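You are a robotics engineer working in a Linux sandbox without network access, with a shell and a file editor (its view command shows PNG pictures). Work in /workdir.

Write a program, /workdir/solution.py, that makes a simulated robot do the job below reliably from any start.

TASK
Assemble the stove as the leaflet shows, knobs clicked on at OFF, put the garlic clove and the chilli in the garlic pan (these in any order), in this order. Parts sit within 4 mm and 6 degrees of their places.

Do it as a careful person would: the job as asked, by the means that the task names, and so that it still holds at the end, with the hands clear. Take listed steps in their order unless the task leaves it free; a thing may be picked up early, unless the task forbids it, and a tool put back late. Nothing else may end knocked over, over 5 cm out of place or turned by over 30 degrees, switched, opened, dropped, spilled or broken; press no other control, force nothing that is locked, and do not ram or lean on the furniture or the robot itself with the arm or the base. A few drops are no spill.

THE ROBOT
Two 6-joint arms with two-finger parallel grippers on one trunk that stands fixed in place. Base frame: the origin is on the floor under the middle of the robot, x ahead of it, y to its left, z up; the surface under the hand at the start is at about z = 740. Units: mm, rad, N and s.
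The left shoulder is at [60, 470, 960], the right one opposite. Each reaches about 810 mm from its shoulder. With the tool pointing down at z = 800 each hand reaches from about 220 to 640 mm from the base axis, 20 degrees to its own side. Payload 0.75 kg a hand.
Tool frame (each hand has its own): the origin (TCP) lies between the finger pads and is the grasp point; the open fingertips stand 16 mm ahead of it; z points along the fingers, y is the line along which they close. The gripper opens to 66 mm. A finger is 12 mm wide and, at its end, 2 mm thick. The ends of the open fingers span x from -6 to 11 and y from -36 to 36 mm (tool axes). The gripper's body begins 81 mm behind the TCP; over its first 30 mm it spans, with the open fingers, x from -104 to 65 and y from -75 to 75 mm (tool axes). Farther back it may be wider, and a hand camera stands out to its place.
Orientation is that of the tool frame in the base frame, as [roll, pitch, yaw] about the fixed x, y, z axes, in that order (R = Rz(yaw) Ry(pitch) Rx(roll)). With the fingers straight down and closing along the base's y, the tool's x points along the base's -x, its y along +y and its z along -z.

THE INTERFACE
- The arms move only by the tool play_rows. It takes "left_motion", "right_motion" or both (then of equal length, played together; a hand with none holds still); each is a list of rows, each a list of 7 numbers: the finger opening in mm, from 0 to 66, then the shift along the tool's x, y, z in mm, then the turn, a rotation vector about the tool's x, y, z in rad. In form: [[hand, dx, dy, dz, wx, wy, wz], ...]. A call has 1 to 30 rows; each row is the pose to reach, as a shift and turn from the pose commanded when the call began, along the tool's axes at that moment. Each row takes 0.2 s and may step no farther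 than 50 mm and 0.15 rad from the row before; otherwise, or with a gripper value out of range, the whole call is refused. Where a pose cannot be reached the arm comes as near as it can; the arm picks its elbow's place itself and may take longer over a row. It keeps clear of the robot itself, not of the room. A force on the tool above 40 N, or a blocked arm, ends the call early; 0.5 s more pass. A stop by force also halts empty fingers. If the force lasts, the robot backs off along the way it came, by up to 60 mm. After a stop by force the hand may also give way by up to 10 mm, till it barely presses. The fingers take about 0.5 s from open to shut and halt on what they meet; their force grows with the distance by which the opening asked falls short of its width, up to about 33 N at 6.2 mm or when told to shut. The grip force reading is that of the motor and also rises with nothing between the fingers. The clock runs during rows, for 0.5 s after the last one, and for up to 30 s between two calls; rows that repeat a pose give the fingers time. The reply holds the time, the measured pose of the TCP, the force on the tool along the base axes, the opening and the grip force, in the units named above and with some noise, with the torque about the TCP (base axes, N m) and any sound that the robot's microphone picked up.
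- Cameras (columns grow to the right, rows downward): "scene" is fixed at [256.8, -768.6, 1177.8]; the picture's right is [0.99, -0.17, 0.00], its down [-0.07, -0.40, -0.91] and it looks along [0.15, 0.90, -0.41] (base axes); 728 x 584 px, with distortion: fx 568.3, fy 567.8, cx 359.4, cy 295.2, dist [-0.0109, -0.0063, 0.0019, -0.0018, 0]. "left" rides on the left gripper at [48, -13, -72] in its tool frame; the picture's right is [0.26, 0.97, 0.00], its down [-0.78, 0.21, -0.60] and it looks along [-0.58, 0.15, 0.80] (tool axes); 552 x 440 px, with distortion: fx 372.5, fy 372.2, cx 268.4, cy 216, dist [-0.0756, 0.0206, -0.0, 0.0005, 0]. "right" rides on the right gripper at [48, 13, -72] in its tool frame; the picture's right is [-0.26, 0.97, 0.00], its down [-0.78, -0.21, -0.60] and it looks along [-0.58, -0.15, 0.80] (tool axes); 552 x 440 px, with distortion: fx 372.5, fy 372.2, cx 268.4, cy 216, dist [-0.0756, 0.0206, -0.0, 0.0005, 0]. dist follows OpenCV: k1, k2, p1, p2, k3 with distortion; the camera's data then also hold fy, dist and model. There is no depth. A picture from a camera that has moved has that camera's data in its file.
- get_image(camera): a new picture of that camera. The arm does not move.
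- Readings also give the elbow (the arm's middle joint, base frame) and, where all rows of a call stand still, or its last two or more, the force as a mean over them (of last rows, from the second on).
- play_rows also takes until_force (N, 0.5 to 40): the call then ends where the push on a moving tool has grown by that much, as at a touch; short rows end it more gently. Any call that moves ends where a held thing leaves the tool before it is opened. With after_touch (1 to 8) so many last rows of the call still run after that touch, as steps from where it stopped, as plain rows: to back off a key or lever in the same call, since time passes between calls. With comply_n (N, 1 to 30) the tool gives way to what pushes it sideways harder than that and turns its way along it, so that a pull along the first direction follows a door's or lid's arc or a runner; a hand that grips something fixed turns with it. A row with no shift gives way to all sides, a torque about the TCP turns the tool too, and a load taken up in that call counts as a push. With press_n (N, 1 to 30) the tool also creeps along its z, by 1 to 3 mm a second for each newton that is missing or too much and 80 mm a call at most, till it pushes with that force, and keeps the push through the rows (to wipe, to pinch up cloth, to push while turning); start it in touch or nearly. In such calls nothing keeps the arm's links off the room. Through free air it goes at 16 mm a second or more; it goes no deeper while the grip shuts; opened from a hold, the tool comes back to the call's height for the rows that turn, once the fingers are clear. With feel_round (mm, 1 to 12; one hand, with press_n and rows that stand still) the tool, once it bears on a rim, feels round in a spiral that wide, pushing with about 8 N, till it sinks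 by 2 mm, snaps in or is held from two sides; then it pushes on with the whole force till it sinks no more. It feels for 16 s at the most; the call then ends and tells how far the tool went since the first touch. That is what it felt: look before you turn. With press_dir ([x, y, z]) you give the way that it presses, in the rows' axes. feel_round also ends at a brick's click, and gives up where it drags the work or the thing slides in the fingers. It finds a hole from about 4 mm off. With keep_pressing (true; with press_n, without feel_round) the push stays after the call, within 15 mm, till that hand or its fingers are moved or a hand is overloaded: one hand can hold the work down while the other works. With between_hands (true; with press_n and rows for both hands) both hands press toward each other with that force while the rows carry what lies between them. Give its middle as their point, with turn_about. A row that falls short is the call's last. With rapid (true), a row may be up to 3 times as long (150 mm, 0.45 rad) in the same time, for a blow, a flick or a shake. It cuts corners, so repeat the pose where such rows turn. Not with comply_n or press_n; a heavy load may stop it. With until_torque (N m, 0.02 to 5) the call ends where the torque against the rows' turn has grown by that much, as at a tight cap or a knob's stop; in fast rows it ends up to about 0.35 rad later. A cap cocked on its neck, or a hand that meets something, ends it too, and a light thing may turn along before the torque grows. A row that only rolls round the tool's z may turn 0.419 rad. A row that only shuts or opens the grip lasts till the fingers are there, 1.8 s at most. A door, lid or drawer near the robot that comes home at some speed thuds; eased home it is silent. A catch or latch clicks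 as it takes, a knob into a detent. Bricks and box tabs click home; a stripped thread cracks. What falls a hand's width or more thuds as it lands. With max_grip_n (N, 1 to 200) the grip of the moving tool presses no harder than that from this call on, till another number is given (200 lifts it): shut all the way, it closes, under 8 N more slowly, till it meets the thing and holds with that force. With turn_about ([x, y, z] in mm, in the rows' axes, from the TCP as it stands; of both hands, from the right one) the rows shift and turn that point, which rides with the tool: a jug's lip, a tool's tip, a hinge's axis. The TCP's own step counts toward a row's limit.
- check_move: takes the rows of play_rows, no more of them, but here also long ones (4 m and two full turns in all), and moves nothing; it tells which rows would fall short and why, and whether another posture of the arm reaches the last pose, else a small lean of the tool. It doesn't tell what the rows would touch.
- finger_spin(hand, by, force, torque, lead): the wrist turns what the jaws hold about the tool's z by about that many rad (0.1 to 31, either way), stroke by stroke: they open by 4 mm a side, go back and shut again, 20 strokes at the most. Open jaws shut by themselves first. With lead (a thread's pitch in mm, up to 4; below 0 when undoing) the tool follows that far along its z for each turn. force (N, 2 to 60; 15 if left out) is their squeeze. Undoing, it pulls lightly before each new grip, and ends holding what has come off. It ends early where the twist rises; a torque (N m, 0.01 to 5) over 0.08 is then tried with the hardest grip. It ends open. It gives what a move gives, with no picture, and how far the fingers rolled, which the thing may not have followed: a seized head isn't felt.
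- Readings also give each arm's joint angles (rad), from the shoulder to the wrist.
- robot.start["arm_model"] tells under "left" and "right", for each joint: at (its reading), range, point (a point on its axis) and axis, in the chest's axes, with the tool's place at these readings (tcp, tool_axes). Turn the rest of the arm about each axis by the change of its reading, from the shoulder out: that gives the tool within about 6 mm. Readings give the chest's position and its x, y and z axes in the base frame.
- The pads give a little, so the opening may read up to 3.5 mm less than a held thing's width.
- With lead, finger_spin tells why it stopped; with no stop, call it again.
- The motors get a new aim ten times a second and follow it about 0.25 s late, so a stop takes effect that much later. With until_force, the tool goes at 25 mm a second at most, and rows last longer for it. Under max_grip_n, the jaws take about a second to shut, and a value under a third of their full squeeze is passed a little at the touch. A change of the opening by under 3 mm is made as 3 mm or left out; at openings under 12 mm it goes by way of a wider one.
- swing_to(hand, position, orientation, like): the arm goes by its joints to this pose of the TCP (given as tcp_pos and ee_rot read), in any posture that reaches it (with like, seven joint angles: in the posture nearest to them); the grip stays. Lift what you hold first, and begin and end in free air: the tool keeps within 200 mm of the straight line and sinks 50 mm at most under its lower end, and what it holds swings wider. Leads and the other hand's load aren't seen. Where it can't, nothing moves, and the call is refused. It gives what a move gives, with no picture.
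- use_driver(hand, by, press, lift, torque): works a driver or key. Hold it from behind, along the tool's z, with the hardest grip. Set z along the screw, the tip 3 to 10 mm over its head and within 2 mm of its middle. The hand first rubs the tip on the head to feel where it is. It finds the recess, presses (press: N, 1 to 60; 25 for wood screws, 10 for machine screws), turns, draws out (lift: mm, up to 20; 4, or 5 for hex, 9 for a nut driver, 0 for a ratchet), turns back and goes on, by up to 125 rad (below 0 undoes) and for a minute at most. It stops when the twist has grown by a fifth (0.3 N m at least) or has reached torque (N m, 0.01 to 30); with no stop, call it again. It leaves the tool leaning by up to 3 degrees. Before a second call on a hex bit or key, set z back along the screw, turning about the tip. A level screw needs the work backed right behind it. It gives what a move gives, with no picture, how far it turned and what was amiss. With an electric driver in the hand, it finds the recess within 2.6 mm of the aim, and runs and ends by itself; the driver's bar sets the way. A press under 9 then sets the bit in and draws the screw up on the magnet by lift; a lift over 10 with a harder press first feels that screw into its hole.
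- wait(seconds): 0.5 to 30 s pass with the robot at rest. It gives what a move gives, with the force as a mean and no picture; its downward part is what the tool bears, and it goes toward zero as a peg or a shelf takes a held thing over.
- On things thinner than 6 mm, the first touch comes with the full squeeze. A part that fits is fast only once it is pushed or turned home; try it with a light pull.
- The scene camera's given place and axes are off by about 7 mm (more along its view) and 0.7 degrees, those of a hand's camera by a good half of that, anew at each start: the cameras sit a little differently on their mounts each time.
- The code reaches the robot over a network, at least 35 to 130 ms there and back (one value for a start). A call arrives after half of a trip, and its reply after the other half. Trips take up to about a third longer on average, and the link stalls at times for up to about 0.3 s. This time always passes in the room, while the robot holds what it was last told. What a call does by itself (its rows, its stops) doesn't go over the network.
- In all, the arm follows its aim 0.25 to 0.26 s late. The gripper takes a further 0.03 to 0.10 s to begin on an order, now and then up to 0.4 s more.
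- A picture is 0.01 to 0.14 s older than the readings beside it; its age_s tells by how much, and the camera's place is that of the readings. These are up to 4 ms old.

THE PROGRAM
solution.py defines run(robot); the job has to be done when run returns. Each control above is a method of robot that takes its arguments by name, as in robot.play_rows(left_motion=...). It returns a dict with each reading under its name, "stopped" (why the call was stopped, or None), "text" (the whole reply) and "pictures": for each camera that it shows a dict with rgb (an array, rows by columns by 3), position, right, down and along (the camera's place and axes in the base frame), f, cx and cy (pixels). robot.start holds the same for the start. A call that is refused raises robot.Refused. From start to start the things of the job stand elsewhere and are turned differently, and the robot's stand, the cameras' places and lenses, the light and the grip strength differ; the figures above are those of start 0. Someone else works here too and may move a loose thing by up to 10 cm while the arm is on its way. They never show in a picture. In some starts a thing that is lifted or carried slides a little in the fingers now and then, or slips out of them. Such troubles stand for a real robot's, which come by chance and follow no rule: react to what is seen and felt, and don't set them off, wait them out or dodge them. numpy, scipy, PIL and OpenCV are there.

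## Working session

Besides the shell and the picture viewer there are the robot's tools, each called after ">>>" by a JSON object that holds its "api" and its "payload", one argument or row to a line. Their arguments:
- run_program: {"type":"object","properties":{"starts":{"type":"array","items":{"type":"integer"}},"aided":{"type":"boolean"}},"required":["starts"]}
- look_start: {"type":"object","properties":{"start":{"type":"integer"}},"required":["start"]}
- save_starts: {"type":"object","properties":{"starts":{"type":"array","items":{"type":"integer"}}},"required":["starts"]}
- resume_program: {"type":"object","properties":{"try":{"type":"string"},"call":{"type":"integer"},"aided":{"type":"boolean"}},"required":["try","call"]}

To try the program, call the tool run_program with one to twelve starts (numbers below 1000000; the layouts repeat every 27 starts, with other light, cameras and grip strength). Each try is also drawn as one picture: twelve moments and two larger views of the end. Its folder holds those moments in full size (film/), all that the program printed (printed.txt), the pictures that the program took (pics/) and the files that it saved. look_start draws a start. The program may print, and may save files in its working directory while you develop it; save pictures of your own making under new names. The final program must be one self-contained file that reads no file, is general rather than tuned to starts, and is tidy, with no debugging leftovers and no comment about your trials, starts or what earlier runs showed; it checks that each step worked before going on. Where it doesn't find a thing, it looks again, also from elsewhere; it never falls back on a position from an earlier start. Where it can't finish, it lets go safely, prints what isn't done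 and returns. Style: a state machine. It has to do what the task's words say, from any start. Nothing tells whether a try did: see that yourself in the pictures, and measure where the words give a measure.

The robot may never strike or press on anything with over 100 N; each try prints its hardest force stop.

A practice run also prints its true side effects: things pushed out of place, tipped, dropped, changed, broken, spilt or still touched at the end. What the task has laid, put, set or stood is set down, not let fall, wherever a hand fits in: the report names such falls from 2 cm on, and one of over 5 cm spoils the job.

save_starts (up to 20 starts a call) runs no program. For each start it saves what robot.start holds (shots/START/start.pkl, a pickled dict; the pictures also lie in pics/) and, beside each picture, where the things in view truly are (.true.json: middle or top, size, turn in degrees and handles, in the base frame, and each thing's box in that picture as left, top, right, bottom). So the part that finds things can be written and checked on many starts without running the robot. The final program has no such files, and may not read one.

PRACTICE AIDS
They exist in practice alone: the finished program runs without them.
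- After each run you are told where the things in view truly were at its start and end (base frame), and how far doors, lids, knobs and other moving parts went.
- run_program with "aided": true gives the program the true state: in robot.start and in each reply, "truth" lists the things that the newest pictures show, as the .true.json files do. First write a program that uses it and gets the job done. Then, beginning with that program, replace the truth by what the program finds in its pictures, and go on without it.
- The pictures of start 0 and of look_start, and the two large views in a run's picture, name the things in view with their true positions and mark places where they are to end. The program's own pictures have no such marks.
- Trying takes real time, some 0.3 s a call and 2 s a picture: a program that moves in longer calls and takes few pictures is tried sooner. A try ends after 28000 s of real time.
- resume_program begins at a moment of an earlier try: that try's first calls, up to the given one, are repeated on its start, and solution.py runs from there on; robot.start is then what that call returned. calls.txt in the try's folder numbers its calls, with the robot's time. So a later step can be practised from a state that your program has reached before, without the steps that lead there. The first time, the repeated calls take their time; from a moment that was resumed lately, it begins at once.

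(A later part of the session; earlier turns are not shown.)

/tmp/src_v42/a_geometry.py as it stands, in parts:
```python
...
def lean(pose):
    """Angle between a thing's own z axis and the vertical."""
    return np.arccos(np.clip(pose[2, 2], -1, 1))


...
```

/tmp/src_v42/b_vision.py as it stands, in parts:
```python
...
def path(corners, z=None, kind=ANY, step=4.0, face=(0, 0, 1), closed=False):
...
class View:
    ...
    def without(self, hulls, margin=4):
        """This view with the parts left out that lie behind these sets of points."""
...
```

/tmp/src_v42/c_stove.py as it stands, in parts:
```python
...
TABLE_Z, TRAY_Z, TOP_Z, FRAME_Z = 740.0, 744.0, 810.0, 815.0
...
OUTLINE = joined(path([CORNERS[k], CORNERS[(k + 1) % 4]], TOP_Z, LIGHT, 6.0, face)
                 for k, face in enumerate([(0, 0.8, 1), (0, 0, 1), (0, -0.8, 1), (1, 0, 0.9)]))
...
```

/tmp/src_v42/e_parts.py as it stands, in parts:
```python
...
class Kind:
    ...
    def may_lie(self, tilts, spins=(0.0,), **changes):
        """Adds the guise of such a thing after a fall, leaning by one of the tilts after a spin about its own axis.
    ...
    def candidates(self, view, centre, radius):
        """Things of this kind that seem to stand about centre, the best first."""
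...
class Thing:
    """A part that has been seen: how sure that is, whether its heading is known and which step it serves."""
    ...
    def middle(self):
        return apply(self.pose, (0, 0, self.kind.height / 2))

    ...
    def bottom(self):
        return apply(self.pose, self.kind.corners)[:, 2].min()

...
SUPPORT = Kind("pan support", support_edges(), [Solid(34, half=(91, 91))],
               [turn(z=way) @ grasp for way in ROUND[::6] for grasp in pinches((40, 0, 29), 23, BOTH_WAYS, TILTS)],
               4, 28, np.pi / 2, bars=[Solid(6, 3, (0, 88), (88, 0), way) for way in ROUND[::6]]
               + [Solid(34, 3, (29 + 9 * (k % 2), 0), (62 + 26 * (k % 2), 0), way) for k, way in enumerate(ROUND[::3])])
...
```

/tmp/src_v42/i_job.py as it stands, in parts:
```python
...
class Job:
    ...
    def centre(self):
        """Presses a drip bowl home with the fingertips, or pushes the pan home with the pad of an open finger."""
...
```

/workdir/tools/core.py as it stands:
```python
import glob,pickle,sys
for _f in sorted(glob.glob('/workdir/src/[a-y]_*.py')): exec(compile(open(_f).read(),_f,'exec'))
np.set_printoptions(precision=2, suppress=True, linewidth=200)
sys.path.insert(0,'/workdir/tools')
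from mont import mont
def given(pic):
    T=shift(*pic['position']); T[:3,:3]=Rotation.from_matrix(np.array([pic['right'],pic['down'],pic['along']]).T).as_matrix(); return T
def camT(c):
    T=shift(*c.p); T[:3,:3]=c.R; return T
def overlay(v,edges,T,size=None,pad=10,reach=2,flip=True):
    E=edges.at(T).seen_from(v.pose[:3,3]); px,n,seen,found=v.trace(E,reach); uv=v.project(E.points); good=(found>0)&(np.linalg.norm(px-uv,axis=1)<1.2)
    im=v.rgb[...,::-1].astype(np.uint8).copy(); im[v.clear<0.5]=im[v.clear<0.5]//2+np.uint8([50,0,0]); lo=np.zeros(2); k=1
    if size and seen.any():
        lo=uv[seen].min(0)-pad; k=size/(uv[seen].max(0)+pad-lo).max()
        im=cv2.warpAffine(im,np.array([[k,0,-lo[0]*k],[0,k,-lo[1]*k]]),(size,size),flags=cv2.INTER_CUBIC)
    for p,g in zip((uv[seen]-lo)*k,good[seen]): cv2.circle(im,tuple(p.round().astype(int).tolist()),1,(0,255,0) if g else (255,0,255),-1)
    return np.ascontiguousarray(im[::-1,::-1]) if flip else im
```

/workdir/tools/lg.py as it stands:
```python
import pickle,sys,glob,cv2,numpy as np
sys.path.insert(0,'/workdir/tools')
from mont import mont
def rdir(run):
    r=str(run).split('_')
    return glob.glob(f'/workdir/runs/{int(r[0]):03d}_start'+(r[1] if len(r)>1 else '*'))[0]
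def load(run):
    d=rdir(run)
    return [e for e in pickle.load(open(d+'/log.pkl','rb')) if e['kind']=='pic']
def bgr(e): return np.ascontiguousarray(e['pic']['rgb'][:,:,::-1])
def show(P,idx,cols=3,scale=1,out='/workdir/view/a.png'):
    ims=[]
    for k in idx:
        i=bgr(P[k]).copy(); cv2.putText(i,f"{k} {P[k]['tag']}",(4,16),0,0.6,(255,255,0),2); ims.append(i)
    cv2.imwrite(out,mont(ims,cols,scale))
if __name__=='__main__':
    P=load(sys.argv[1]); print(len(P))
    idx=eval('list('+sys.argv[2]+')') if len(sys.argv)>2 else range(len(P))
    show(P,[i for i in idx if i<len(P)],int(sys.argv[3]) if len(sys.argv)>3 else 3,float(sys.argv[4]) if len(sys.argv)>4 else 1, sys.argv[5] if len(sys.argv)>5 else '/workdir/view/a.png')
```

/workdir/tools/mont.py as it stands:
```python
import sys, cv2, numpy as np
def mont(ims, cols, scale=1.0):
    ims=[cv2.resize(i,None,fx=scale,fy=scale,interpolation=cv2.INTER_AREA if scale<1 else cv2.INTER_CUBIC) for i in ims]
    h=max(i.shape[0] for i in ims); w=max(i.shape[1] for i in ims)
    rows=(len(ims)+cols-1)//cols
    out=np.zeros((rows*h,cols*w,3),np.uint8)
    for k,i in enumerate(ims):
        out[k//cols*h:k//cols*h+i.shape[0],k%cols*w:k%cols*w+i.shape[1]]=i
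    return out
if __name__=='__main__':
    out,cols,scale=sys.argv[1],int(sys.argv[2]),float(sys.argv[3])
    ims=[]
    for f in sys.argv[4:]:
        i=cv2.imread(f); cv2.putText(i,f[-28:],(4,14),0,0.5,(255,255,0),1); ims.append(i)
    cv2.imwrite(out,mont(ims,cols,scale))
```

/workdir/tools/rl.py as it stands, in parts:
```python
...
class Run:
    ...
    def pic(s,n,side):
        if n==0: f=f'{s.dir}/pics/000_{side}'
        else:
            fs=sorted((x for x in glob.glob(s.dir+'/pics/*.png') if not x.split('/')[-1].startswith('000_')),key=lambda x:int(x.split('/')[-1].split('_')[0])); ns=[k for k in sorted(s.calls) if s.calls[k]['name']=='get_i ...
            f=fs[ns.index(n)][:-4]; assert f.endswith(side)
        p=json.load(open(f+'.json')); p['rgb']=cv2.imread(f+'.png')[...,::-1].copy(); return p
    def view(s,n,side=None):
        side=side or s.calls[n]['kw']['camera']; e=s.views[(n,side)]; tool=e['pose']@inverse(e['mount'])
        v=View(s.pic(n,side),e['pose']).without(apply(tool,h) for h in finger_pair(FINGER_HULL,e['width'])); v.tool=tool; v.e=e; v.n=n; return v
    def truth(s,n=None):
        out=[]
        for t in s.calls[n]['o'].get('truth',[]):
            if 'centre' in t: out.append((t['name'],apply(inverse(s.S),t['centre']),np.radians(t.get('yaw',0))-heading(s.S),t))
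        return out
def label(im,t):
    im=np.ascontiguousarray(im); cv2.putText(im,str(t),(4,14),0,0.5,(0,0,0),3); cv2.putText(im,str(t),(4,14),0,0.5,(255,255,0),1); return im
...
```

```bash
cd /workdir && cat tools/rl.py && cat /tmp/lean4.py && tail -40 runs/056_start1/printed.txt && ls runs/056_start1
```

```text
from core import *
import json
from lg import rdir
class Run:
    def __init__(s,name):
        s.dir=rdir(name); s.log=pickle.load(open(s.dir+'/log.pkl','rb')); s.start=int(s.dir.split('start')[1])
        s.calls={e['n']:e for e in s.log if e['t']=='call'}
        s.views={}
        for e in s.log:
            if e['t']=='view': s.views[(e['n'],e['side'])]=e
        from lay import truth
        s.t0=truth(s.start%27); b=s.t0['table stove body'][0]; s.S=upright(b[0],b[1],0,np.radians(b[3]+90))
    def pic(s,n,side):
        if n==0: f=f'{s.dir}/pics/000_{side}'
        else:
            fs=sorted((x for x in glob.glob(s.dir+'/pics/*.png') if not x.split('/')[-1].startswith('000_')),key=lambda x:int(x.split('/')[-1].split('_')[0])); ns=[k for k in sorted(s.calls) if s.calls[k]['name']=='get_image']
            f=fs[ns.index(n)][:-4]; assert f.endswith(side)
        p=json.load(open(f+'.json')); p['rgb']=cv2.imread(f+'.png')[...,::-1].copy(); return p
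    def view(s,n,side=None):
        side=side or s.calls[n]['kw']['camera']; e=s.views[(n,side)]; tool=e['pose']@inverse(e['mount'])
        v=View(s.pic(n,side),e['pose']).without(apply(tool,h) for h in finger_pair(FINGER_HULL,e['width'])); v.tool=tool; v.e=e; v.n=n; return v
    def truth(s,n=None):
        out=[]
        for t in s.calls[n]['o'].get('truth',[]):
            if 'centre' in t: out.append((t['name'],apply(inverse(s.S),t['centre']),np.radians(t.get('yaw',0))-heading(s.S),t))
        return out
def label(im,t):
    im=np.ascontiguousarray(im); cv2.putText(im,str(t),(4,14),0,0.5,(0,0,0),3); cv2.putText(im,str(t),(4,14),0,0.5,(255,255,0),1); return im
class Fake:
    def __init__(s,st): s.start=pickle.load(open(f'/workdir/shots/{st%27}/start.pkl','rb'))
def recal(r,side,verbose=False):
    a=Arm(Fake(r.start),side); ks=[k for k,s in sorted(r.views) if s==side and not r.views[(k,s)].get('tag')]
    if side=='left': ks=ks[:10]
    shots=[(r.pic(k,side),r.views[(k,side)]['joints']) for k in ks]
    a.calibration.origin=r.views[(ks[-1],side)]['foot']; a.calibration.adopt(a.calibration.errors); n=calibrate(a,shots); a.ks=ks; a.shots=shots
    return a
def survey(name):
    import os
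    r=Run(name); f=f'/workdir/view/cal_{name}.pkl'
    if not os.path.exists(f): pickle.dump({s:(lambda c:(c.origin,c.errors))(recal(r,s).calibration) for s in ('left','right')},open(f,'wb'))
    C=pickle.load(open(f,'rb')); out=[]
    for (n,side),e in sorted(r.views.items()):
        if e.get('tag'):
            a=Arm(Fake(r.start),side); a.calibration.origin=C[side][0]; a.calibration.adopt(C[side][1]); v=a.view(r.pic(n,side),e['joints']); v.n=n; v.side=side; out.append(v)
    return r,out
def tr(r):
    return [(k,apply(inverse(r.S),p[:3]),np.radians(p[3])-heading(r.S)) for k,l in r.t0.items() for p in l]
import sys,time
sys.path.insert(0,'/workdir/tools')
from rl import *
T,V=pickle.load(open('/tmp/panviews.pkl','rb'))
r=Run('52_6'); cal=[e for e in r.log if e['t']=='cal'][0]
job=Job(Fake(6))
for a in job.arms: a.calibration.origin=cal[a.side][0]; a.calibration.adopt(cal[a.side][1])
job.scene.to_base=inverse(job.arms[0].calibration.foot)
for step in job.steps[:11]:
    step.thing = Thing(step.kind, step.places[0].pose.copy()); step.thing.step = step; step.done = True; job.scene.things.append(step.thing)
job.step=job.steps[11]
for v in V:
    if v.n in (647,658,9,712):
        t=time.time(); G=[g for z in (TABLE_Z,GRATE_Z) for g in job.guesses(v,(160,0,z),130)]; G.sort(key=Thing.rank,reverse=True)
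        print(v.n,'%.0fs'%(time.time()-t),[([k is g.kind for k in PAN.guises].index(True),round(g.merit,2),bool(g.headed),g.pose[:3,3].round().tolist()) for g in G[:3]])
th=Thing(PAN.guises[-1],T); job.scene.things.append(th); t=time.time()
m=plan(job.arms,job.scene,job.step,th); print(time.time()-t)
if m: print(m.cost,m.arm.side,m.grasp[:3,3],(T@m.grasp)[:3,3],np.degrees(lean(T@m.grasp@DOWN)),np.degrees(heading(m.goal)))
All done.
calls.txt
film
film.png
log.pkl
out.txt
pics
printed.txt
solution.py
```

```bash
cd /workdir && grep -n -i -E "LOST|SKIP|drop" runs/056_start1/out.txt | head -40; grep -n -i -E "LOST|SKIP" runs/056_start23/out.txt | head; cat dev/dropper.py | head -90; cat dev/alldrop.py
```

```text
9:#90 DROP drip bowl in the large well by -33 (64.6 -353.3 910.8|1.1 -11.6 5)
42:#168 DROP drip bowl in the small well by -46 (232.5 -374.1 1006.7|-22.9 -13.1 -33)
65:#224 DROP large burner head on its jet by 47 (-36.3 -331.9 811.3|-36.0 21.5 9)
100:#295 DROP small burner head on its jet by -28 (40.1 -116.1 858.5|-13.1 -23.2 43)
140:#386 DROP large burner cap on its head by -31 (-86.8 -205.8 863.7|-16.1 -25.1 24)
164:#434 DROP small burner cap on its head by -27 (-23.4 -323.4 885.6|-32.5 6.7 -41)
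207:#520 DROP pan support over the small burner by 26 (110.9 168.4 911.7|15.5 19.5 -35)
210:LOST
216:#622 DROP knob on the large burner's spindle by -48 (-82.7 -204.0 854.8|-42.3 0.2 0)
240:#673 DROP knob on the small burner's spindle by -25 (-102.0 -133.9 865.7|0.7 -24.6 1)
264:#729 DROP spoon in its rest by -25 (200.9 -527.6 869.1|1.9 -23.5 3)
186:LOST
256:LOST
def _missing(self):
    kinds = [step.kind for step in leaflet()]
    known = [thing.kind for thing in self.scene.things if thing.headed]
    return [kind for kind in dict.fromkeys(kinds) if known.count(kind) < kinds.count(kind)]
Job.missing = _missing
def tweak(job): job.steps = [job.steps[k] for k in STEPS]
RNG = np.random.default_rng(int(time.time() * 1000)); DROPS = {}
_travel = Job.travel
def travel(self, arm, goal):
    step = self.step
    if self.held is None or DROPS.get(step, 0) >= MOST_DROPS or step.thing.kind.waist or RNG.random() < SPARE: return _travel(self, arm, goal)
    DROPS[step] = DROPS.get(step, 0) + 1
    arm.synchronise(); arm.drift = np.eye(4); poses = route(arm, self.scene, goal, self.load(), 0); arm.follow(poses[:RNG.integers(1, len(poses))]); up = arm.pose; a = 0
    for _ in range(30 * TILTED):
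        a = RNG.choice([-1, 1]) * RNG.uniform(0.4, 1.1); pose = moved(up, (0, 0, 15)) @ (turn(y=a) if RNG.random() < 0.5 else turn(x=a))
        if arm.reaches(pose) and self.scene.room([pose], HAND_BODY) > 10: arm.move(pose); break
    arm.grip(OPEN); note("#%d DROP" % ROBOT.n, step.name, "by %.0f" % np.degrees(a), P(self.load().pose))
    raise Stopped
Job.travel = travel
_seek = Job.seek
def seek(self):
    r = _seek(self)
    if r is State.FINISH: note("LOST"); self.step.done = True; self.steps.remove(self.step); return State.PLAN
    return r
Job.seek = seek
_plan2 = Job.plan
def plan2(self):
    r = _plan2(self)
    if r is State.FINISH: note("SKIP"); self.steps.remove(self.step); return State.PLAN
    return r
Job.plan = plan2
MOST_STOPS = 60
STEPS, MOST_DROPS, TILTED = range(14), 1, False
SPARE = 0.45
STEPS, MOST_DROPS, TILTED, SPARE = [0, 1, 2, 3, 4, 5, 6, 7, 8, 9, 10], 1, True, 0.35
```

```bash
cd /workdir && sed -n 1,75p src/e_parts.py && cat src/f_scene.py
```

```text
# ---------------------------------------------------------------- the kinds of parts

class Solid:
    """An upright block with rounded corners in its owner's frame, or a ring round a hollow that flares upward."""

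    def __init__(self, top, radius=0.0, half=(0, 0), at=(0, 0), yaw=0.0, hollow=-np.inf, flare=0.0):
        self.top, self.radius, self.half, self.hollow, self.flare = top, radius, np.array(half), hollow, flare
        self.pose = turn(z=yaw) @ shift(*at)

    def distance(self, points):
        local = (points - self.pose[:3, 3]) @ self.pose[:3, :3]
        plan, heights = local[:, :2], local[:, 2]
        beyond = np.abs(plan) - self.half
        aside = np.linalg.norm(np.maximum(beyond, 0), axis=1) + np.minimum(beyond.max(1), 0) - self.radius
        within = (self.hollow + self.flare * heights - np.linalg.norm(plan, axis=1)) / np.hypot(1, self.flare)
        return np.max([aside, within, heights - self.top, -heights], 0)

    def corners(self):
        ways = apply(turn(z=np.pi / 16), circle(1, 0))
        plan = ways * self.radius + np.sign(ways) * np.r_[self.half, 0]
        if self.half.any():
            plan = path(plan, step=25, closed=True).points
        return apply(self.pose, np.r_[plan, plan + [0, 0, self.top]])


def pinch(point, past, tilt=0.0, slope=0.0):
    """Tool pose that pinches across y at a point, with the fingertips that far past it.

    The fingers lean by tilt about the line of closing, and that line rises toward -y by slope.
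    """
    return shift(*point) @ turn(x=-slope) @ turn(y=tilt) @ DOWN @ shift(-PADS_X, 0, past - TIPS_Z)


def pinches(point, lowest, ways, tilts):
    """Level pinches round a point whose fingertips reach down to the height lowest."""
    return [upright(*point, way) @ pinch((0, 0, 0), (point[2] - lowest - 5 * abs(np.sin(tilt))) / np.cos(tilt), tilt)
            for way in ways for tilt in tilts]


def rim_pinches(radius, height, past, slope, bearings, tilts):
    """Pinches on a sloping wall, with the hand either way round."""
    return [turn(z=bearing - np.pi / 2) @ pinch((0, radius, height), past, tilt, slope)
            @ shift(PADS_X) @ turn(z=flip) @ shift(-PADS_X)
            for bearing in bearings for tilt in tilts for flip in (0, np.pi)]


def slope_of(grasp):
    return np.arcsin(abs(grasp[2, 1]))


ROUND = np.arange(24) * np.pi / 12
BOTH_WAYS = (0, np.pi)
TILTS = (0, -0.15, 0.15, -0.3, 0.3, -0.45, -0.58, -0.7, -0.82)


class Kind:
    """What a sort of part looks like, the room that it takes and how it is held.

    A mark is the part of its edges that tells the heading of an otherwise round thing; slack is by how many
    mm its outline may differ from the model, and hue bounds the ratios of red to green and to blue on it.
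    A thing that is held by its rim droops till the rim has about the slope hang, and lands on its far edge
    first, whose radius and height are its heel. An open-work thing has bars that fingers can reach between,
    and a light one lines up with fingers that close on it askew.
    """

    def __init__(self, name, edges, solids, grasps, width, gape, period=0.0, mark=None, slack=0.4, hue=None,
                 contrast=0.03, force=200.0, levels=(TRAY_Z, TOP_Z), hang=None, heel=None, rim=None, guesses=4,
                 bars=None, light=False):
        self.name, self.body, self.mark, self.solids, self.grasps = name, edges, mark, solids, grasps
        self.width, self.gape, self.period, self.slack, self.hue, self.force = width, gape, period, slack, hue, force
        self.contrast, self.levels, self.hang, self.edges = contrast, levels, hang, edges + mark if mark else edges
        self.heel, self.rim, self.bars, self.light = heel, rim, bars or solids, light
        self.corners = np.concatenate([solid.corners() for solid in solids])


# ---------------------------------------------------------------- what stands where, and ways round it

HAND_BODY = np.r_[box_points((-30, 0, 33), np.linspace(-78, 78, 9), (-76, -105)),
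                  box_points((47, 68), (-28, 0, 28), (-70, -97)),
                  box_points((-112, -85, -55), (-30, 0, 30), (-95, -140)),
                  box_points((-35, 35), (-35, 35), (-140, -180, -220))]
FINGER_BODY = np.array([(-2, 1, 14), (8, 1, 14), (3, 3, 14), (-8, 2, 0), (12, 2, 0), (3, 10, 0), (-15, 3, -20),
                        (16, 3, -20), (3, 19, -20), (-24, 4, -42), (28, 4, -42), (-20, 27, -42), (26, 27, -42)], float)


class Scene:
    """The things seen so far, in the stove's frame."""

    BODY = Solid(TOP_Z - 2, half=(HALF_DEPTH, HALF_WIDTH))
    SPINDLE = Solid(TOP_Z + 11, 3, at=(SPINDLE_X, SIDE_Y))
    PEDESTAL = Solid(868, half=(185, 900))
    LEAFLET_X, LEAFLET_LEAN = 400.0, 0.25

    def __init__(self):
        self.things, self.vacated = [], []
        self.to_base = np.eye(4)

    def add(self, new):
        """Takes a thing in unless a surer one holds its place."""
        rivals = [thing for thing in self.things if thing.clashes(new)]
        if all(thing.step is None and thing.rank() < new.rank() for thing in rivals):
            self.things = [thing for thing in self.things if thing not in rivals] + [new]

    def admits(self, new):
        """Whether the thing could be resting there, and isn't a known one of about its size."""
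        alike = (thing for thing in self.things if 0.6 < thing.kind.radius / new.kind.radius < 1.7)
        return (TABLE_Z - 8 < new.bottom() < self.floor(new.middle()) + 35
                and all(np.linalg.norm(thing.middle() - new.middle()) > 17 for thing in alike))

    def clearings(self, thing):
        """Level spots with room for the thing: the stove's panel, then those that parts were taken from."""
        spots = [PANEL] + sorted(self.vacated, key=lambda spot: np.linalg.norm(spot - thing.middle()))
        return [spot for spot in spots if self.distance(circle(thing.kind.radius, 14) + spot, thing).min() > 8]

    def floor(self, point):
        """The height of the table, the stove or the parts on it at this spot."""
        fitted = copy.copy(self)
        fitted.things = [thing for thing in self.things if thing.step and thing.step.done]
        column = np.array([(point[0], point[1], z) for z in np.arange(TABLE_Z, TABLE_Z + 160, 2.0)])
        return column[fitted.distance(column) <= 0, 2].max()

    def distance(self, points, but=None, closely=False):
        """How far each point is from the table, the stove and all known things but one."""
        folded = np.c_[points[:, 0], np.abs(points[:, 1]), points[:, 2]]
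        in_well = np.linalg.norm(folded[:, :2] - [BURNER_X, SIDE_Y], axis=1) < 64
        distances = [points[:, 2] - TABLE_Z - 1, self.BODY.distance(points) + 24 * in_well,
                     self.SPINDLE.distance(folded), self.PEDESTAL.distance(apply(self.to_base, points)),
                     self.LEAFLET_X + self.LEAFLET_LEAN * (points[:, 2] - TABLE_Z) - points[:, 0]]
        low, high = points.min(0) - 40, points.max(0) + 40
        for thing in self.things:
            middle, size = thing.pose[:3, 3], thing.kind.radius + thing.kind.height
            if thing is not but and np.all(middle + size > low) and np.all(middle - size < high):
                distances.append(thing.distance(points, closely))
        return np.min(distances, axis=0)

    def room(self, tools, points, but=None, closely=False):
        """The least room round these points of the tool frame at any of these poses."""
        return self.distance(np.concatenate([apply(tool, points) for tool in tools]), but, closely).min()


def fingers(opening):
    return np.concatenate(finger_pair(FINGER_BODY, opening))


def hand(opening):
    return np.r_[HAND_BODY, fingers(opening)]


def aimed(arm, target, distance, swing, pitch, row=-0.2):
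    """Tool pose that shows the target from that far off, at that height in the picture."""
    toward = np.asarray(target) - arm.shoulder
    tool = turn(z=np.arctan2(toward[1], toward[0]) + swing) @ turn(y=-pitch) @ DOWN
    return moved(tool, target - apply(tool @ arm.calibration.mount, distance * unit(np.array([0, row, 1]))))


def viewpoint(arm, scene, target, distance, swing=0.0, pitch=-0.35, exposed=False):
    """The free and reachable pose for a look at the target that comes nearest to this swing and pitch.

    The elbow stays bent, as a stretched arm's readings are less true. If the target is to be exposed, nothing known
    may stand in the line of sight.
    """
    choices = itertools.product((0, -0.4, 0.4, -0.8, 0.8), np.arange(-0.6, 0.95, 0.1), (1, 1.2, 1.45, 1.75, 0.85))
    for more, tilt, scale in sorted(choices, key=lambda c: abs(c[0]) + 1.5 * abs(c[1] - pitch) + 2 * abs(c[2] - 1)):
        pose = aimed(arm, target, distance * scale, swing + more, tilt)
        easy = arm.reaches(pose) and arm.joints_for(pose)[2] > BENT_ELBOW
        if easy and pose[2, 3] > TABLE_Z + 85 and scene.room([pose], hand(OPEN)) > 30:
            sight = np.linspace(target, (pose @ arm.calibration.mount)[:3, 3], 30)
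            room = scene.distance(sight, closely=True)
            if not exposed or room[4:].min() > min(room[0], 14) - 2:
                return pose
    return None


def route(arm, scene, goal, load, caution):
    """Poses that lead to the goal: up as far as need be, across, with a load straight if that can be, and down.

    Room is left for the load to droop in the fingers; that and the clearance grow with the caution.
    """
    start, points, pace = arm.pose, hand(max(arm.width, arm.opening)), 0.6 if load else 1.0
    if load:
        corners = apply(load.pose, load.kind.corners)
        levers = np.linalg.norm((corners - start[:3, 3])[:, :2], axis=1)
        corners[:, 2] -= 0.2 * levers * (caution + (not load.kind.hang))
        points = np.r_[points, apply(inverse(start), corners)]
    best, most = None, -np.inf
    for height in min(start[2, 3], goal[2, 3]) + np.arange(0, 260, 12):
        ends = [moved(pose, (0, 0, max(0.0, height - pose[2, 3]))) for pose in (start, goal)]
        first, last = arm.joints_near(ends[0], arm.joints), arm.joints_near(ends[1], arm.joints_for(goal))
        count = int(np.max(np.abs(last - first) / [0.07, 0.08, 0.1, 0.12, 0.12, 0.13]) / pace) + 2
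        across = [arm.drift @ arm.calibration.tool(joints) for joints in np.linspace(first, last, count)]
        if load:
            line = np.linspace(across[0][:3, 3], across[-1][:3, 3], count)
            straight = [moved(pose, point - pose[:3, 3]) for pose, point in zip(across, line)]
            across = straight if all(map(arm.reaches, straight)) else across
        room = scene.room(across, points, load)
        if room > most:
            best, most = across, room
        if room >= 22 + 12 * caution:
            break
    return arm.line(start, best[0], 22 * pace)[:-1] + best + arm.line(best[-1], goal, 20 * pace)
```

```bash
cd /workdir && sed -n 75,105p src/e_parts.py; sed -n 200,216p runs/056_start1/out.txt; sed -n 178,190p runs/056_start23/out.txt; python3 - <<'E'
import sys
sys.path.insert(0,'/workdir/tools')
from rl import *
for nm,a in (('56_1',520),('56_23',454)):
    r=Run(nm)
    ks=[k for k in sorted(r.views) if k[0]>a][:8]
    print(ks)
    for n,s in ks[:3]:
        print(n,[(t[0],t[1].round(),round(np.degrees(t[2])),{k:v for k,v in t[3].items() if k not in('name','centre','box','yaw')}) for t in r.truth(n) if 'support' in t[0]])
    ims=[label(r.pic(n,s)['rgb'][...,::-1],n) for n,s in ks[:6]]
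    cv2.imwrite(f'/tmp/sup_{nm}.png',np.vstack([np.hstack(ims[:3]),np.hstack(ims[3:6])]))
E
```

```text
        self.corners = np.concatenate([solid.corners() for solid in solids])
        self.radius = np.linalg.norm(self.corners[:, :2], axis=1).max()
        self.height = self.corners[:, 2].max()
        self.focus = (self.corners.min(0) + self.corners.max(0)) / 2
        self.cell = float(np.clip(np.linalg.norm(edges.points[:, :2], axis=1).max() / 18, 1.3, 3.0))
        self.pattern = self.edges[::max(1, len(self.edges.points) // 90) | 1]
        self.stances = headings(np.arange(0, period, min(0.2, 2.2 * self.cell / self.radius)) if period else [0.0])
        self.guises, self.guesses, self.sway, self.odds, self.waist = [self], guesses, 0.01, 0.0, None

    def may_lie(self, tilts, spins=(0.0,), **changes):
        """Adds the guise of such a thing after a fall, leaning by one of the tilts after a spin about its own axis.

        A guise with a waist has to be stood up again: it is pinched at that height, and falls onto its foot
        when it is let go leaning by less than its tipping.
        """
        guise = copy.copy(self)
        guise.stances, guise.guesses, guise.sway, guise.odds = [], 12, 0.12, -0.08
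        vars(guise).update(changes)
        for tilt, spin in itertools.product(tilts, spins):
            pose = turn(x=tilt) @ turn(z=spin) @ shift(z=-self.height / 2)
            pose[2, 3] -= apply(pose, guise.corners)[:, 2].min()
            count = max(21, 2.2 * self.radius / self.cell) if self.period else 1 + 21 * np.sin(tilt)
            guise.stances += [yaw @ pose for yaw in headings(np.linspace(0, 2 * np.pi, round(count), endpoint=False))]
        self.guises.append(guise)

    def may_topple(self, figure, tilts, spins=(0.0,), **changes):
        self.may_lie(tilts, spins, **dict(
            dict(edges=figure, pattern=figure, body=figure, mark=None, corners=np.concatenate(figure.pieces),
                 cell=1.6, guesses=120, slack=0.7, force=15.0), **changes))

    def opening(self, twist):
   #503 track d[0. 0. 0.] 0.88 (35.9 -127.2 792.9|1.4 0.2 45) was (0.0 -0.1 -0.7|0.0 0.0 -0) T(37 -127 805|0 -91)
   #505 track d[0. 0. 0.] 0.91 (35.8 -127.7 792.9|0.5 0.5 45) was (0.0 0.5 -0.1|1.4 0.2 0) T(37 -127 805|0 -91)
   #507 track d[0. 0. 0.] 0.83 (35.6 -129.6 821.8|0.5 1.4 -44) was (-0.2 -0.1 0.0|0.0 0.0 -0) T(36 -130 827|0 -164)
#502 REVIEW PLAN (35.6 -129.6 821.8|0.5 1.4 -44)
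#507 t=1091 PLAN pan support over the small burner try 1 left cost 0.7 tilt 0 from (173.3 414.4 742.2|-0.1 0.0 4) to (35.0 -130.0 810.0|0.0 0.0 -90) 
   #509 track d[0. 0. 0.] 0.84 (173.1 414.5 742.5|-0.1 0.1 4) was (0.2 -0.0 -0.3|-0.1 0.0 0) T(170 415 761|0 -86)
   #516 grasp CARRY w 3.5 33.0 (2.7 -0.0 2.3|-0.5 -0.0 0)
#520 DROP pan support over the small burner by 26 (110.9 168.4 911.7|15.5 19.5 -35)
#521 RECOVER SEEK (110.9 168.4 911.7|15.5 19.5 -35)
#523 SEEK FINISH (110.9 168.4 911.7|15.5 19.5 -35)
LOST
#611 PLAN -> State.REVIEW knob on the large burner's spindle
#612 REVIEW PLAN None
#611 t=1443 PLAN knob on the large burner's spindle try 1 right cost 1.6 tilt 0 from (-44.1 -535.9 743.9|0.1 0.0 -36) to (-102.0 -200.0 810.0|0.0 0.0 0) 
   #613 track d[0. 0. 0.] 0.95 (-44.0 -535.8 744.0|0.1 0.0 -37) was (-0.1 -0.1 -0.1|0.1 0.0 1) T(-41 -536 756|0 -126)
   #618 grasp CARRY w 11.5 12.8 (-0.3 0.0 -0.8|-0.1 -0.2 -0)
#622 DROP knob on the large burner's spindle by -48 (-82.7 -204.0 854.8|-42.3 0.2 0)
   #444 track d[ 0.  -0.4 -0.1] 0.88 (36.1 130.2 821.5|0.5 -0.6 30) was (0.0 0.1 0.3|0.0 0.0 -0) T(35 131 827|0 -79)
#441 REVIEW PLAN (36.1 130.2 821.5|0.5 -0.6 30)
#444 t=918 PLAN pan support over the large burner try 1 left cost 0.6 tilt 0 from (-5.2 386.7 742.2|0.1 0.2 86) to (35.0 130.0 810.0|0.0 0.0 90) 
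   #446 track d[0. 0. 0.] 0.85 (-5.5 386.7 743.3|0.0 0.3 86) was (0.2 -0.0 -1.1|0.1 0.2 -0) T(-9 387 761|0 -94)
   #450 grasp CARRY w 3.4 33.0 (-0.0 -1.4 0.3|-0.1 0.3 0)
#454 DROP pan support over the large burner by 26 (13.4 242.1 899.1|1.2 25.0 88)
#455 RECOVER SEEK (13.4 242.1 899.1|1.2 25.0 88)
#457 SEEK FINISH (13.4 242.1 899.1|1.2 25.0 88)
LOST
#546 PLAN -> State.REVIEW pan support over the small burner
   #549 track d[-0.6 -0.9 -0.1] 0.93 (35.3 -131.2 792.9|-0.2 0.1 30) was (-1.7 -0.8 -0.7|0.0 0.0 -0) T(37 -130 805|0 -78)
   #551 track d[-0.7 -0.8 -0.2] 0.78 (34.9 -130.7 822.0|2.1 0.9 30) was (0.2 0.4 -0.2|0.0 0.0 -0) T(37 -130 827|0 -66)
#547 REVIEW PLAN (34.9 -130.7 822.0|2.1 0.9 30)
[(524, 'left'), (526, 'left'), (528, 'left'), (530, 'left'), (532, 'left'), (534, 'left'), (536, 'left'), (538, 'left')]
524 [('pan support', array([127., 202., 812.]), -136, {'size': [182.0, 182.0, 34.0], 'tilt': 35, 'foot_top_z': [740.0, 885.0]}), ('pan support', array([ 34., 130., 827.]), -89, {'size': [182.0, 182.0, 34.0], 'tilt': 0, 'foot_top_z': [810.0, 844.0]})]
526 [('pan support', array([127., 202., 812.]), -136, {'size': [182.0, 182.0, 34.0], 'tilt': 35, 'foot_top_z': [740.0, 885.0]}), ('pan support', array([ 34., 130., 827.]), -89, {'size': [182.0, 182.0, 34.0], 'tilt': 0, 'foot_top_z': [810.0, 844.0]})]
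528 [('pan support', array([127., 202., 812.]), -136, {'size': [182.0, 182.0, 34.0], 'tilt': 35, 'foot_top_z': [740.0, 885.0]}), ('pan support', array([ 34., 130., 827.]), -89, {'size': [182.0, 182.0, 34.0], 'tilt': 0, 'foot_top_z': [810.0, 844.0]})]
[(458, 'left'), (460, 'left'), (463, 'left'), (465, 'left'), (467, 'left'), (469, 'left'), (471, 'left'), (473, 'left')]
458 [('pan support', array([198., 372., 761.]), -94, {'size': [182.0, 182.0, 34.0], 'tilt': 0, 'foot_top_z': [744.0, 778.0]}), ('pan support', array([ 14., 278., 807.]), -89, {'size': [182.0, 182.0, 34.0], 'tilt': 32, 'foot_top_z': [744.0, 870.0]})]
460 [('pan support', array([198., 372., 761.]), -94, {'size': [182.0, 182.0, 34.0], 'tilt': 0, 'foot_top_z': [744.0, 778.0]}), ('pan support', array([ 14., 278., 807.]), -89, {'size': [182.0, 182.0, 34.0], 'tilt': 32, 'foot_top_z': [744.0, 870.0]})]
463 [('pan support', array([198., 372., 761.]), -94, {'size': [182.0, 182.0, 34.0], 'tilt': 0, 'foot_top_z': [744.0, 778.0]}), ('pan support', array([ 14., 278., 807.]), -89, {'size': [182.0, 182.0, 34.0], 'tilt': 32, 'foot_top_z': [744.0, 870.0]})]
```

View /tmp/sup_56_1.png

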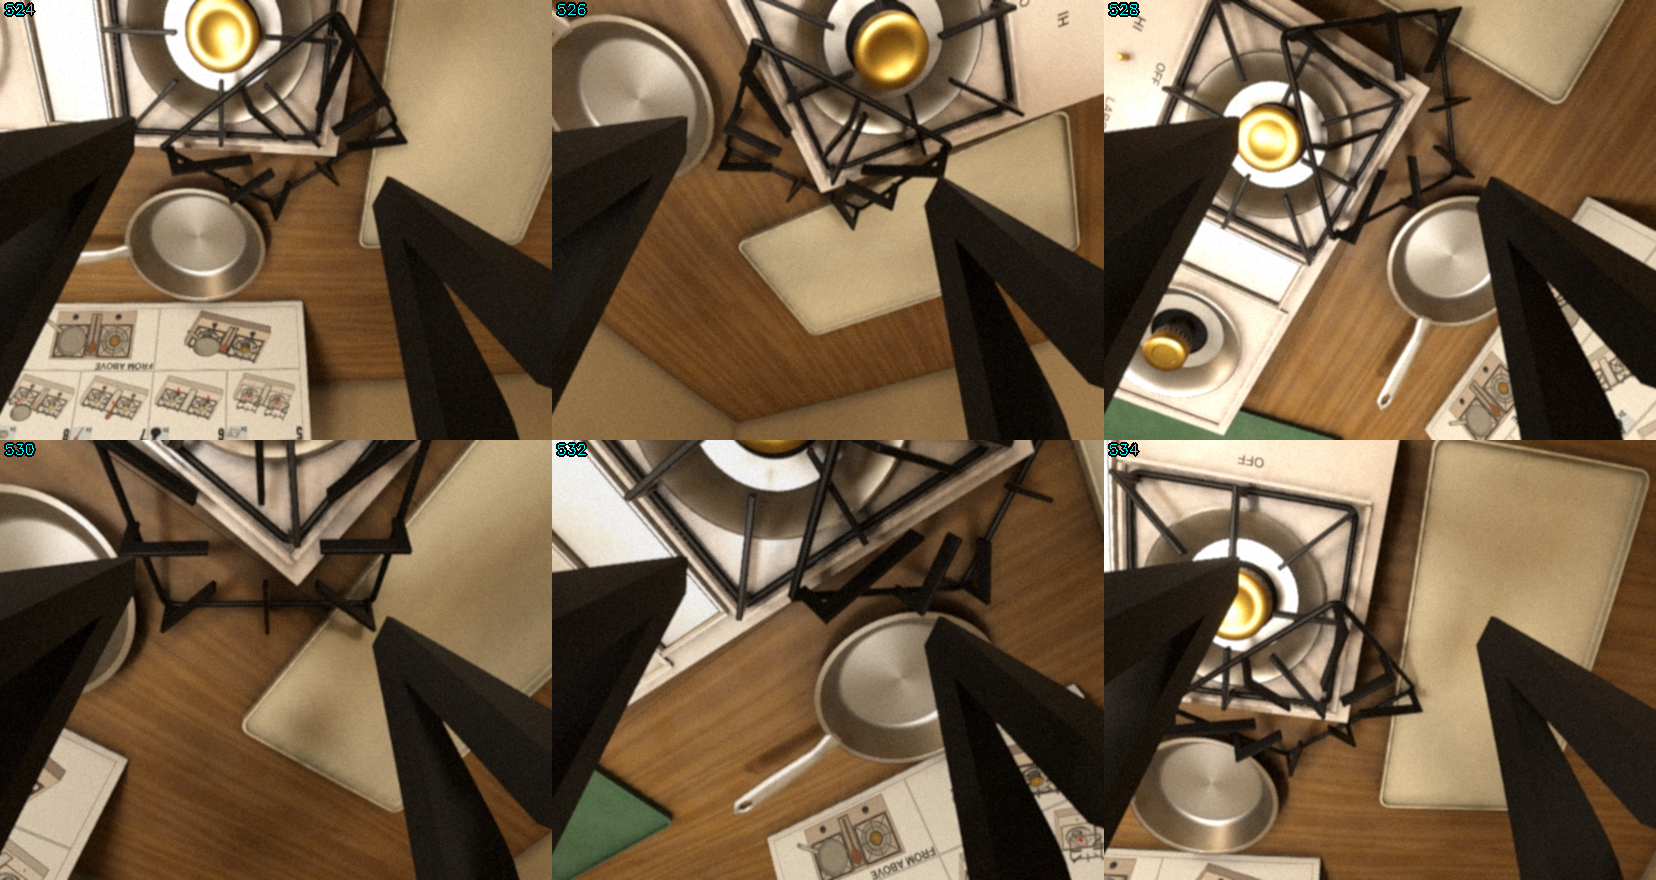

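View /tmp/sup_56_23.png

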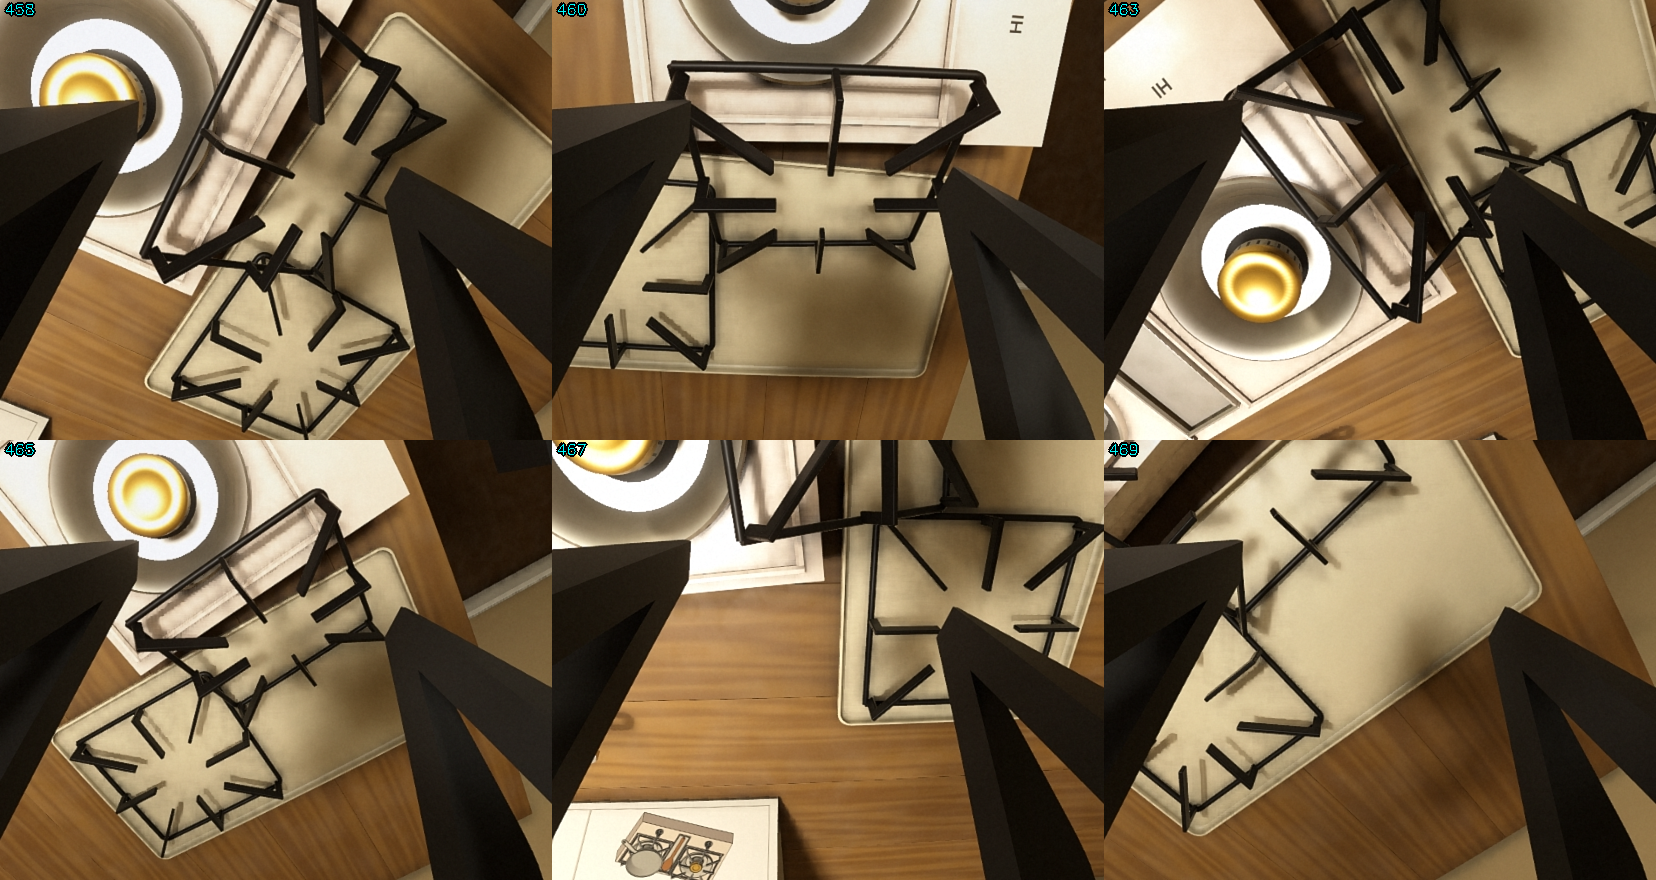

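```bash
cd /workdir && cat > /tmp/sup5.py <<'E'
import sys,time
sys.path.insert(0,'/workdir/tools')
from rl import *
base=list(SUPPORT.guises)
def guesses(view,centre,radius,mask):
    if mask and centre[2]<TRAY_Z+25: view=view.without([OUTLINE.points])
    return sorted([t for g in SUPPORT.guises for t in g.candidates(view,centre,radius)],key=Thing.rank,reverse=True)
for name,extra in (('old',None),('more',(0.55,0.7))):
    SUPPORT.guises[:]=base
    if extra: SUPPORT.may_lie(extra,(0,np.pi/4))
    for nm,ns,c in (('56_1',(524,526,528,530),(111,168)),('56_23',(458,460,463,465),(13,242))):
        r=Run(nm)
        for n in ns:
            v=r.view(n)
            for mask in (1,0):
                t=time.time(); G=[g for z in (TRAY_Z,TOP_Z) for g in guesses(v,(*c,z),130,mask)]; G.sort(key=Thing.rank,reverse=True)
                print(name,nm,n,mask,'%.0fs'%(time.time()-t),[(round(g.merit,2),g.middle().round().tolist(),round(np.degrees(lean(g.pose))),round(g.bottom())) for g in G[:3]],flush=True)
E
cat tools/core.py | head -20; timeout 550 python3 /tmp/sup5.py
```

```text
import glob,pickle,sys
for _f in sorted(glob.glob('/workdir/src/[a-y]_*.py')): exec(compile(open(_f).read(),_f,'exec'))
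np.set_printoptions(precision=2, suppress=True, linewidth=200)
sys.path.insert(0,'/workdir/tools')
from mont import mont
def given(pic):
    T=shift(*pic['position']); T[:3,:3]=Rotation.from_matrix(np.array([pic['right'],pic['down'],pic['along']]).T).as_matrix(); return T
def camT(c):
    T=shift(*c.p); T[:3,:3]=c.R; return T
def overlay(v,edges,T,size=None,pad=10,reach=2,flip=True):
    E=edges.at(T).seen_from(v.pose[:3,3]); px,n,seen,found=v.trace(E,reach); uv=v.project(E.points); good=(found>0)&(np.linalg.norm(px-uv,axis=1)<1.2)
    im=v.rgb[...,::-1].astype(np.uint8).copy(); im[v.clear<0.5]=im[v.clear<0.5]//2+np.uint8([50,0,0]); lo=np.zeros(2); k=1
    if size and seen.any():
        lo=uv[seen].min(0)-pad; k=size/(uv[seen].max(0)+pad-lo).max()
        im=cv2.warpAffine(im,np.array([[k,0,-lo[0]*k],[0,k,-lo[1]*k]]),(size,size),flags=cv2.INTER_CUBIC)
    for p,g in zip((uv[seen]-lo)*k,good[seen]): cv2.circle(im,tuple(p.round().astype(int).tolist()),1,(0,255,0) if g else (255,0,255),-1)
    return np.ascontiguousarray(im[::-1,::-1]) if flip else im
old 56_1 524 1 2s [(np.float64(0.61), [35.0, 130.0, 826.0], 0, 808), (np.float64(0.42), [33.0, 132.0, 841.0], 5, 813), (np.float64(0.27), [106.0, 195.0, 760.0], 0, 743)]
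old 56_1 524 0 2s [(np.float64(0.61), [35.0, 130.0, 826.0], 0, 808), (np.float64(0.42), [33.0, 132.0, 841.0], 5, 813), (np.float64(0.3), [57.0, 109.0, 761.0], 0, 743)]
old 56_1 526 1 2s [(np.float64(0.7), [35.0, 130.0, 826.0], 0, 808), (np.float64(0.49), [33.0, 126.0, 836.0], 4, 811), (np.float64(0.38), [37.0, 113.0, 840.0], 13, 795)]
old 56_1 526 0 2s [(np.float64(0.7), [35.0, 130.0, 826.0], 0, 808), (np.float64(0.49), [33.0, 126.0, 836.0], 4, 811), (np.float64(0.36), [46.0, 167.0, 761.0], 0, 743)]
old 56_1 528 1 2s [(np.float64(0.66), [35.0, 129.0, 825.0], 0, 808), (np.float64(0.66), [35.0, 129.0, 825.0], 0, 808), (np.float64(0.39), [52.0, 128.0, 853.0], 9, 816)]
old 56_1 528 0 2s [(np.float64(0.66), [35.0, 129.0, 825.0], 0, 808), (np.float64(0.66), [35.0, 129.0, 825.0], 0, 808), (np.float64(0.34), [45.0, 135.0, 762.0], 0, 744)]
old 56_1 530 1 2s [(np.float64(0.34), [126.0, 209.0, 799.0], 27, 741), (np.float64(0.23), [111.0, 162.0, 761.0], 0, 744), (np.float64(0.22), [103.0, 210.0, 762.0], 0, 744)]
old 56_1 530 0 2s [(np.float64(0.37), [41.0, 148.0, 778.0], 12, 734), (np.float64(0.28), [36.0, 171.0, 762.0], 0, 744), (np.float64(0.26), [61.0, 171.0, 761.0], 0, 743)]
old 56_23 458 1 2s [(np.float64(0.37), [15.0, 281.0, 797.0], 25, 739), (np.float64(0.26), [14.0, 255.0, 761.0], 0, 743), (np.float64(0.32), [60.0, 250.0, 786.0], 9, 749)]
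old 56_23 458 0 2s [(np.float64(0.28), [128.0, 322.0, 841.0], 10, 808), (np.float64(0.19), [136.0, 360.0, 827.0], 0, 810), (np.float64(0.26), [-14.0, 369.0, 844.0], 13, 807)]
old 56_23 460 1 2s [(np.float64(0.29), [15.0, 255.0, 760.0], 0, 743), (np.float64(0.26), [14.0, 253.0, 763.0], 0, 745), (np.float64(0.28), [22.0, 252.0, 788.0], 10, 752)]
old 56_23 460 0 3s [(np.float64(0.23), [7.0, 118.0, 761.0], 0, 744), (np.float64(0.19), [8.0, 225.0, 827.0], 0, 809), (np.float64(0.19), [100.0, 222.0, 827.0], 0, 809)]
old 56_23 463 1 3s [(np.float64(0.27), [38.0, 117.0, 828.0], 0, 810), (np.float64(0.3), [13.0, 281.0, 864.0], 23, 810), (np.float64(0.29), [6.0, 259.0, 780.0], 12, 742)]
old 56_23 463 0 3s [(np.float64(0.27), [38.0, 117.0, 828.0], 0, 810), (np.float64(0.23), [11.0, 257.0, 760.0], 1, 742), (np.float64(0.3), [13.0, 281.0, 864.0], 23, 810)]
old 56_23 465 1 3s [(np.float64(0.76), [17.0, 276.0, 805.0], 33, 741), (np.float64(0.27), [14.0, 254.0, 762.0], 0, 744), (np.float64(0.26), [13.0, 255.0, 761.0], 0, 744)]
old 56_23 465 0 3s [(np.float64(0.25), [-67.0, 154.0, 826.0], 0, 809), (np.float64(0.24), [68.0, 113.0, 761.0], 0, 743), (np.float64(0.31), [15.0, 193.0, 850.0], 9, 812)]
more 56_1 524 1 5s [(np.float64(0.7), [129.0, 201.0, 810.0], 35, 737), (np.float64(0.61), [35.0, 130.0, 826.0], 0, 808), (np.float64(0.42), [33.0, 132.0, 841.0], 5, 813)]
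more 56_1 524 0 4s [(np.float64(0.79), [129.0, 202.0, 810.0], 35, 738), (np.float64(0.61), [35.0, 130.0, 826.0], 0, 808), (np.float64(0.42), [33.0, 132.0, 841.0], 5, 813)]
more 56_1 526 1 4s [(np.float64(0.7), [35.0, 130.0, 826.0], 0, 808), (np.float64(0.72), [129.0, 202.0, 810.0], 35, 738), (np.float64(0.49), [33.0, 126.0, 836.0], 4, 811)]
more 56_1 526 0 5s [(np.float64(0.7), [35.0, 130.0, 826.0], 0, 808), (np.float64(0.74), [129.0, 202.0, 810.0], 35, 738), (np.float64(0.49), [33.0, 126.0, 836.0], 4, 811)]
more 56_1 528 1 4s [(np.float64(0.75), [129.0, 201.0, 810.0], 35, 738), (np.float64(0.66), [35.0, 129.0, 825.0], 0, 808), (np.float64(0.66), [35.0, 129.0, 825.0], 0, 808)]
more 56_1 528 0 4s [(np.float64(0.83), [129.0, 201.0, 810.0], 35, 738), (np.float64(0.66), [35.0, 129.0, 825.0], 0, 808), (np.float64(0.66), [35.0, 129.0, 825.0], 0, 808)]
more 56_1 530 1 4s [(np.float64(0.74), [128.0, 201.0, 811.0], 35, 739), (np.float64(0.34), [126.0, 209.0, 799.0], 27, 741), (np.float64(0.32), [107.0, 211.0, 839.0], 40, 744)]
more 56_1 530 0 4s [(np.float64(0.37), [41.0, 148.0, 778.0], 12, 734), (np.float64(0.28), [36.0, 171.0, 762.0], 0, 744), (np.float64(0.26), [61.0, 171.0, 761.0], 0, 743)]
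more 56_23 458 1 4s [(np.float64(0.73), [17.0, 276.0, 806.0], 33, 743), (np.float64(0.37), [15.0, 281.0, 797.0], 25, 739), (np.float64(0.26), [14.0, 255.0, 761.0], 0, 743)]
more 56_23 458 0 5s [(np.float64(0.79), [17.0, 277.0, 805.0], 33, 742), (np.float64(0.32), [-17.0, 250.0, 813.0], 42, 735), (np.float64(0.29), [91.0, 145.0, 877.0], 43, 795)]
more 56_23 460 1 5s [(np.float64(0.76), [17.0, 276.0, 806.0], 33, 742), (np.float64(0.29), [15.0, 255.0, 760.0], 0, 743), (np.float64(0.26), [14.0, 253.0, 763.0], 0, 745)]
more 56_23 460 0 5s [(np.float64(0.82), [17.0, 277.0, 805.0], 33, 742), (np.float64(0.23), [7.0, 118.0, 761.0], 0, 744), (np.float64(0.28), [24.0, 188.0, 804.0], 31, 740)]
more 56_23 463 1 8s [(np.float64(0.62), [17.0, 276.0, 806.0], 33, 743), (np.float64(0.27), [38.0, 117.0, 828.0], 0, 810), (np.float64(0.32), [65.0, 269.0, 892.0], 31, 811)]
more 56_23 463 0 8s [(np.float64(0.79), [17.0, 276.0, 806.0], 33, 743), (np.float64(0.27), [38.0, 117.0, 828.0], 0, 810), (np.float64(0.32), [65.0, 269.0, 892.0], 31, 811)]
more 56_23 465 1 5s [(np.float64(0.77), [17.0, 276.0, 806.0], 33, 742), (np.float64(0.76), [17.0, 276.0, 805.0], 33, 741), (np.float64(0.27), [14.0, 254.0, 762.0], 0, 744)]
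more 56_23 465 0 5s [(np.float64(0.81), [17.0, 276.0, 805.0], 33, 742), (np.float64(0.25), [-67.0, 154.0, 826.0], 0, 809), (np.float64(0.24), [68.0, 113.0, 761.0], 0, 743)]
```

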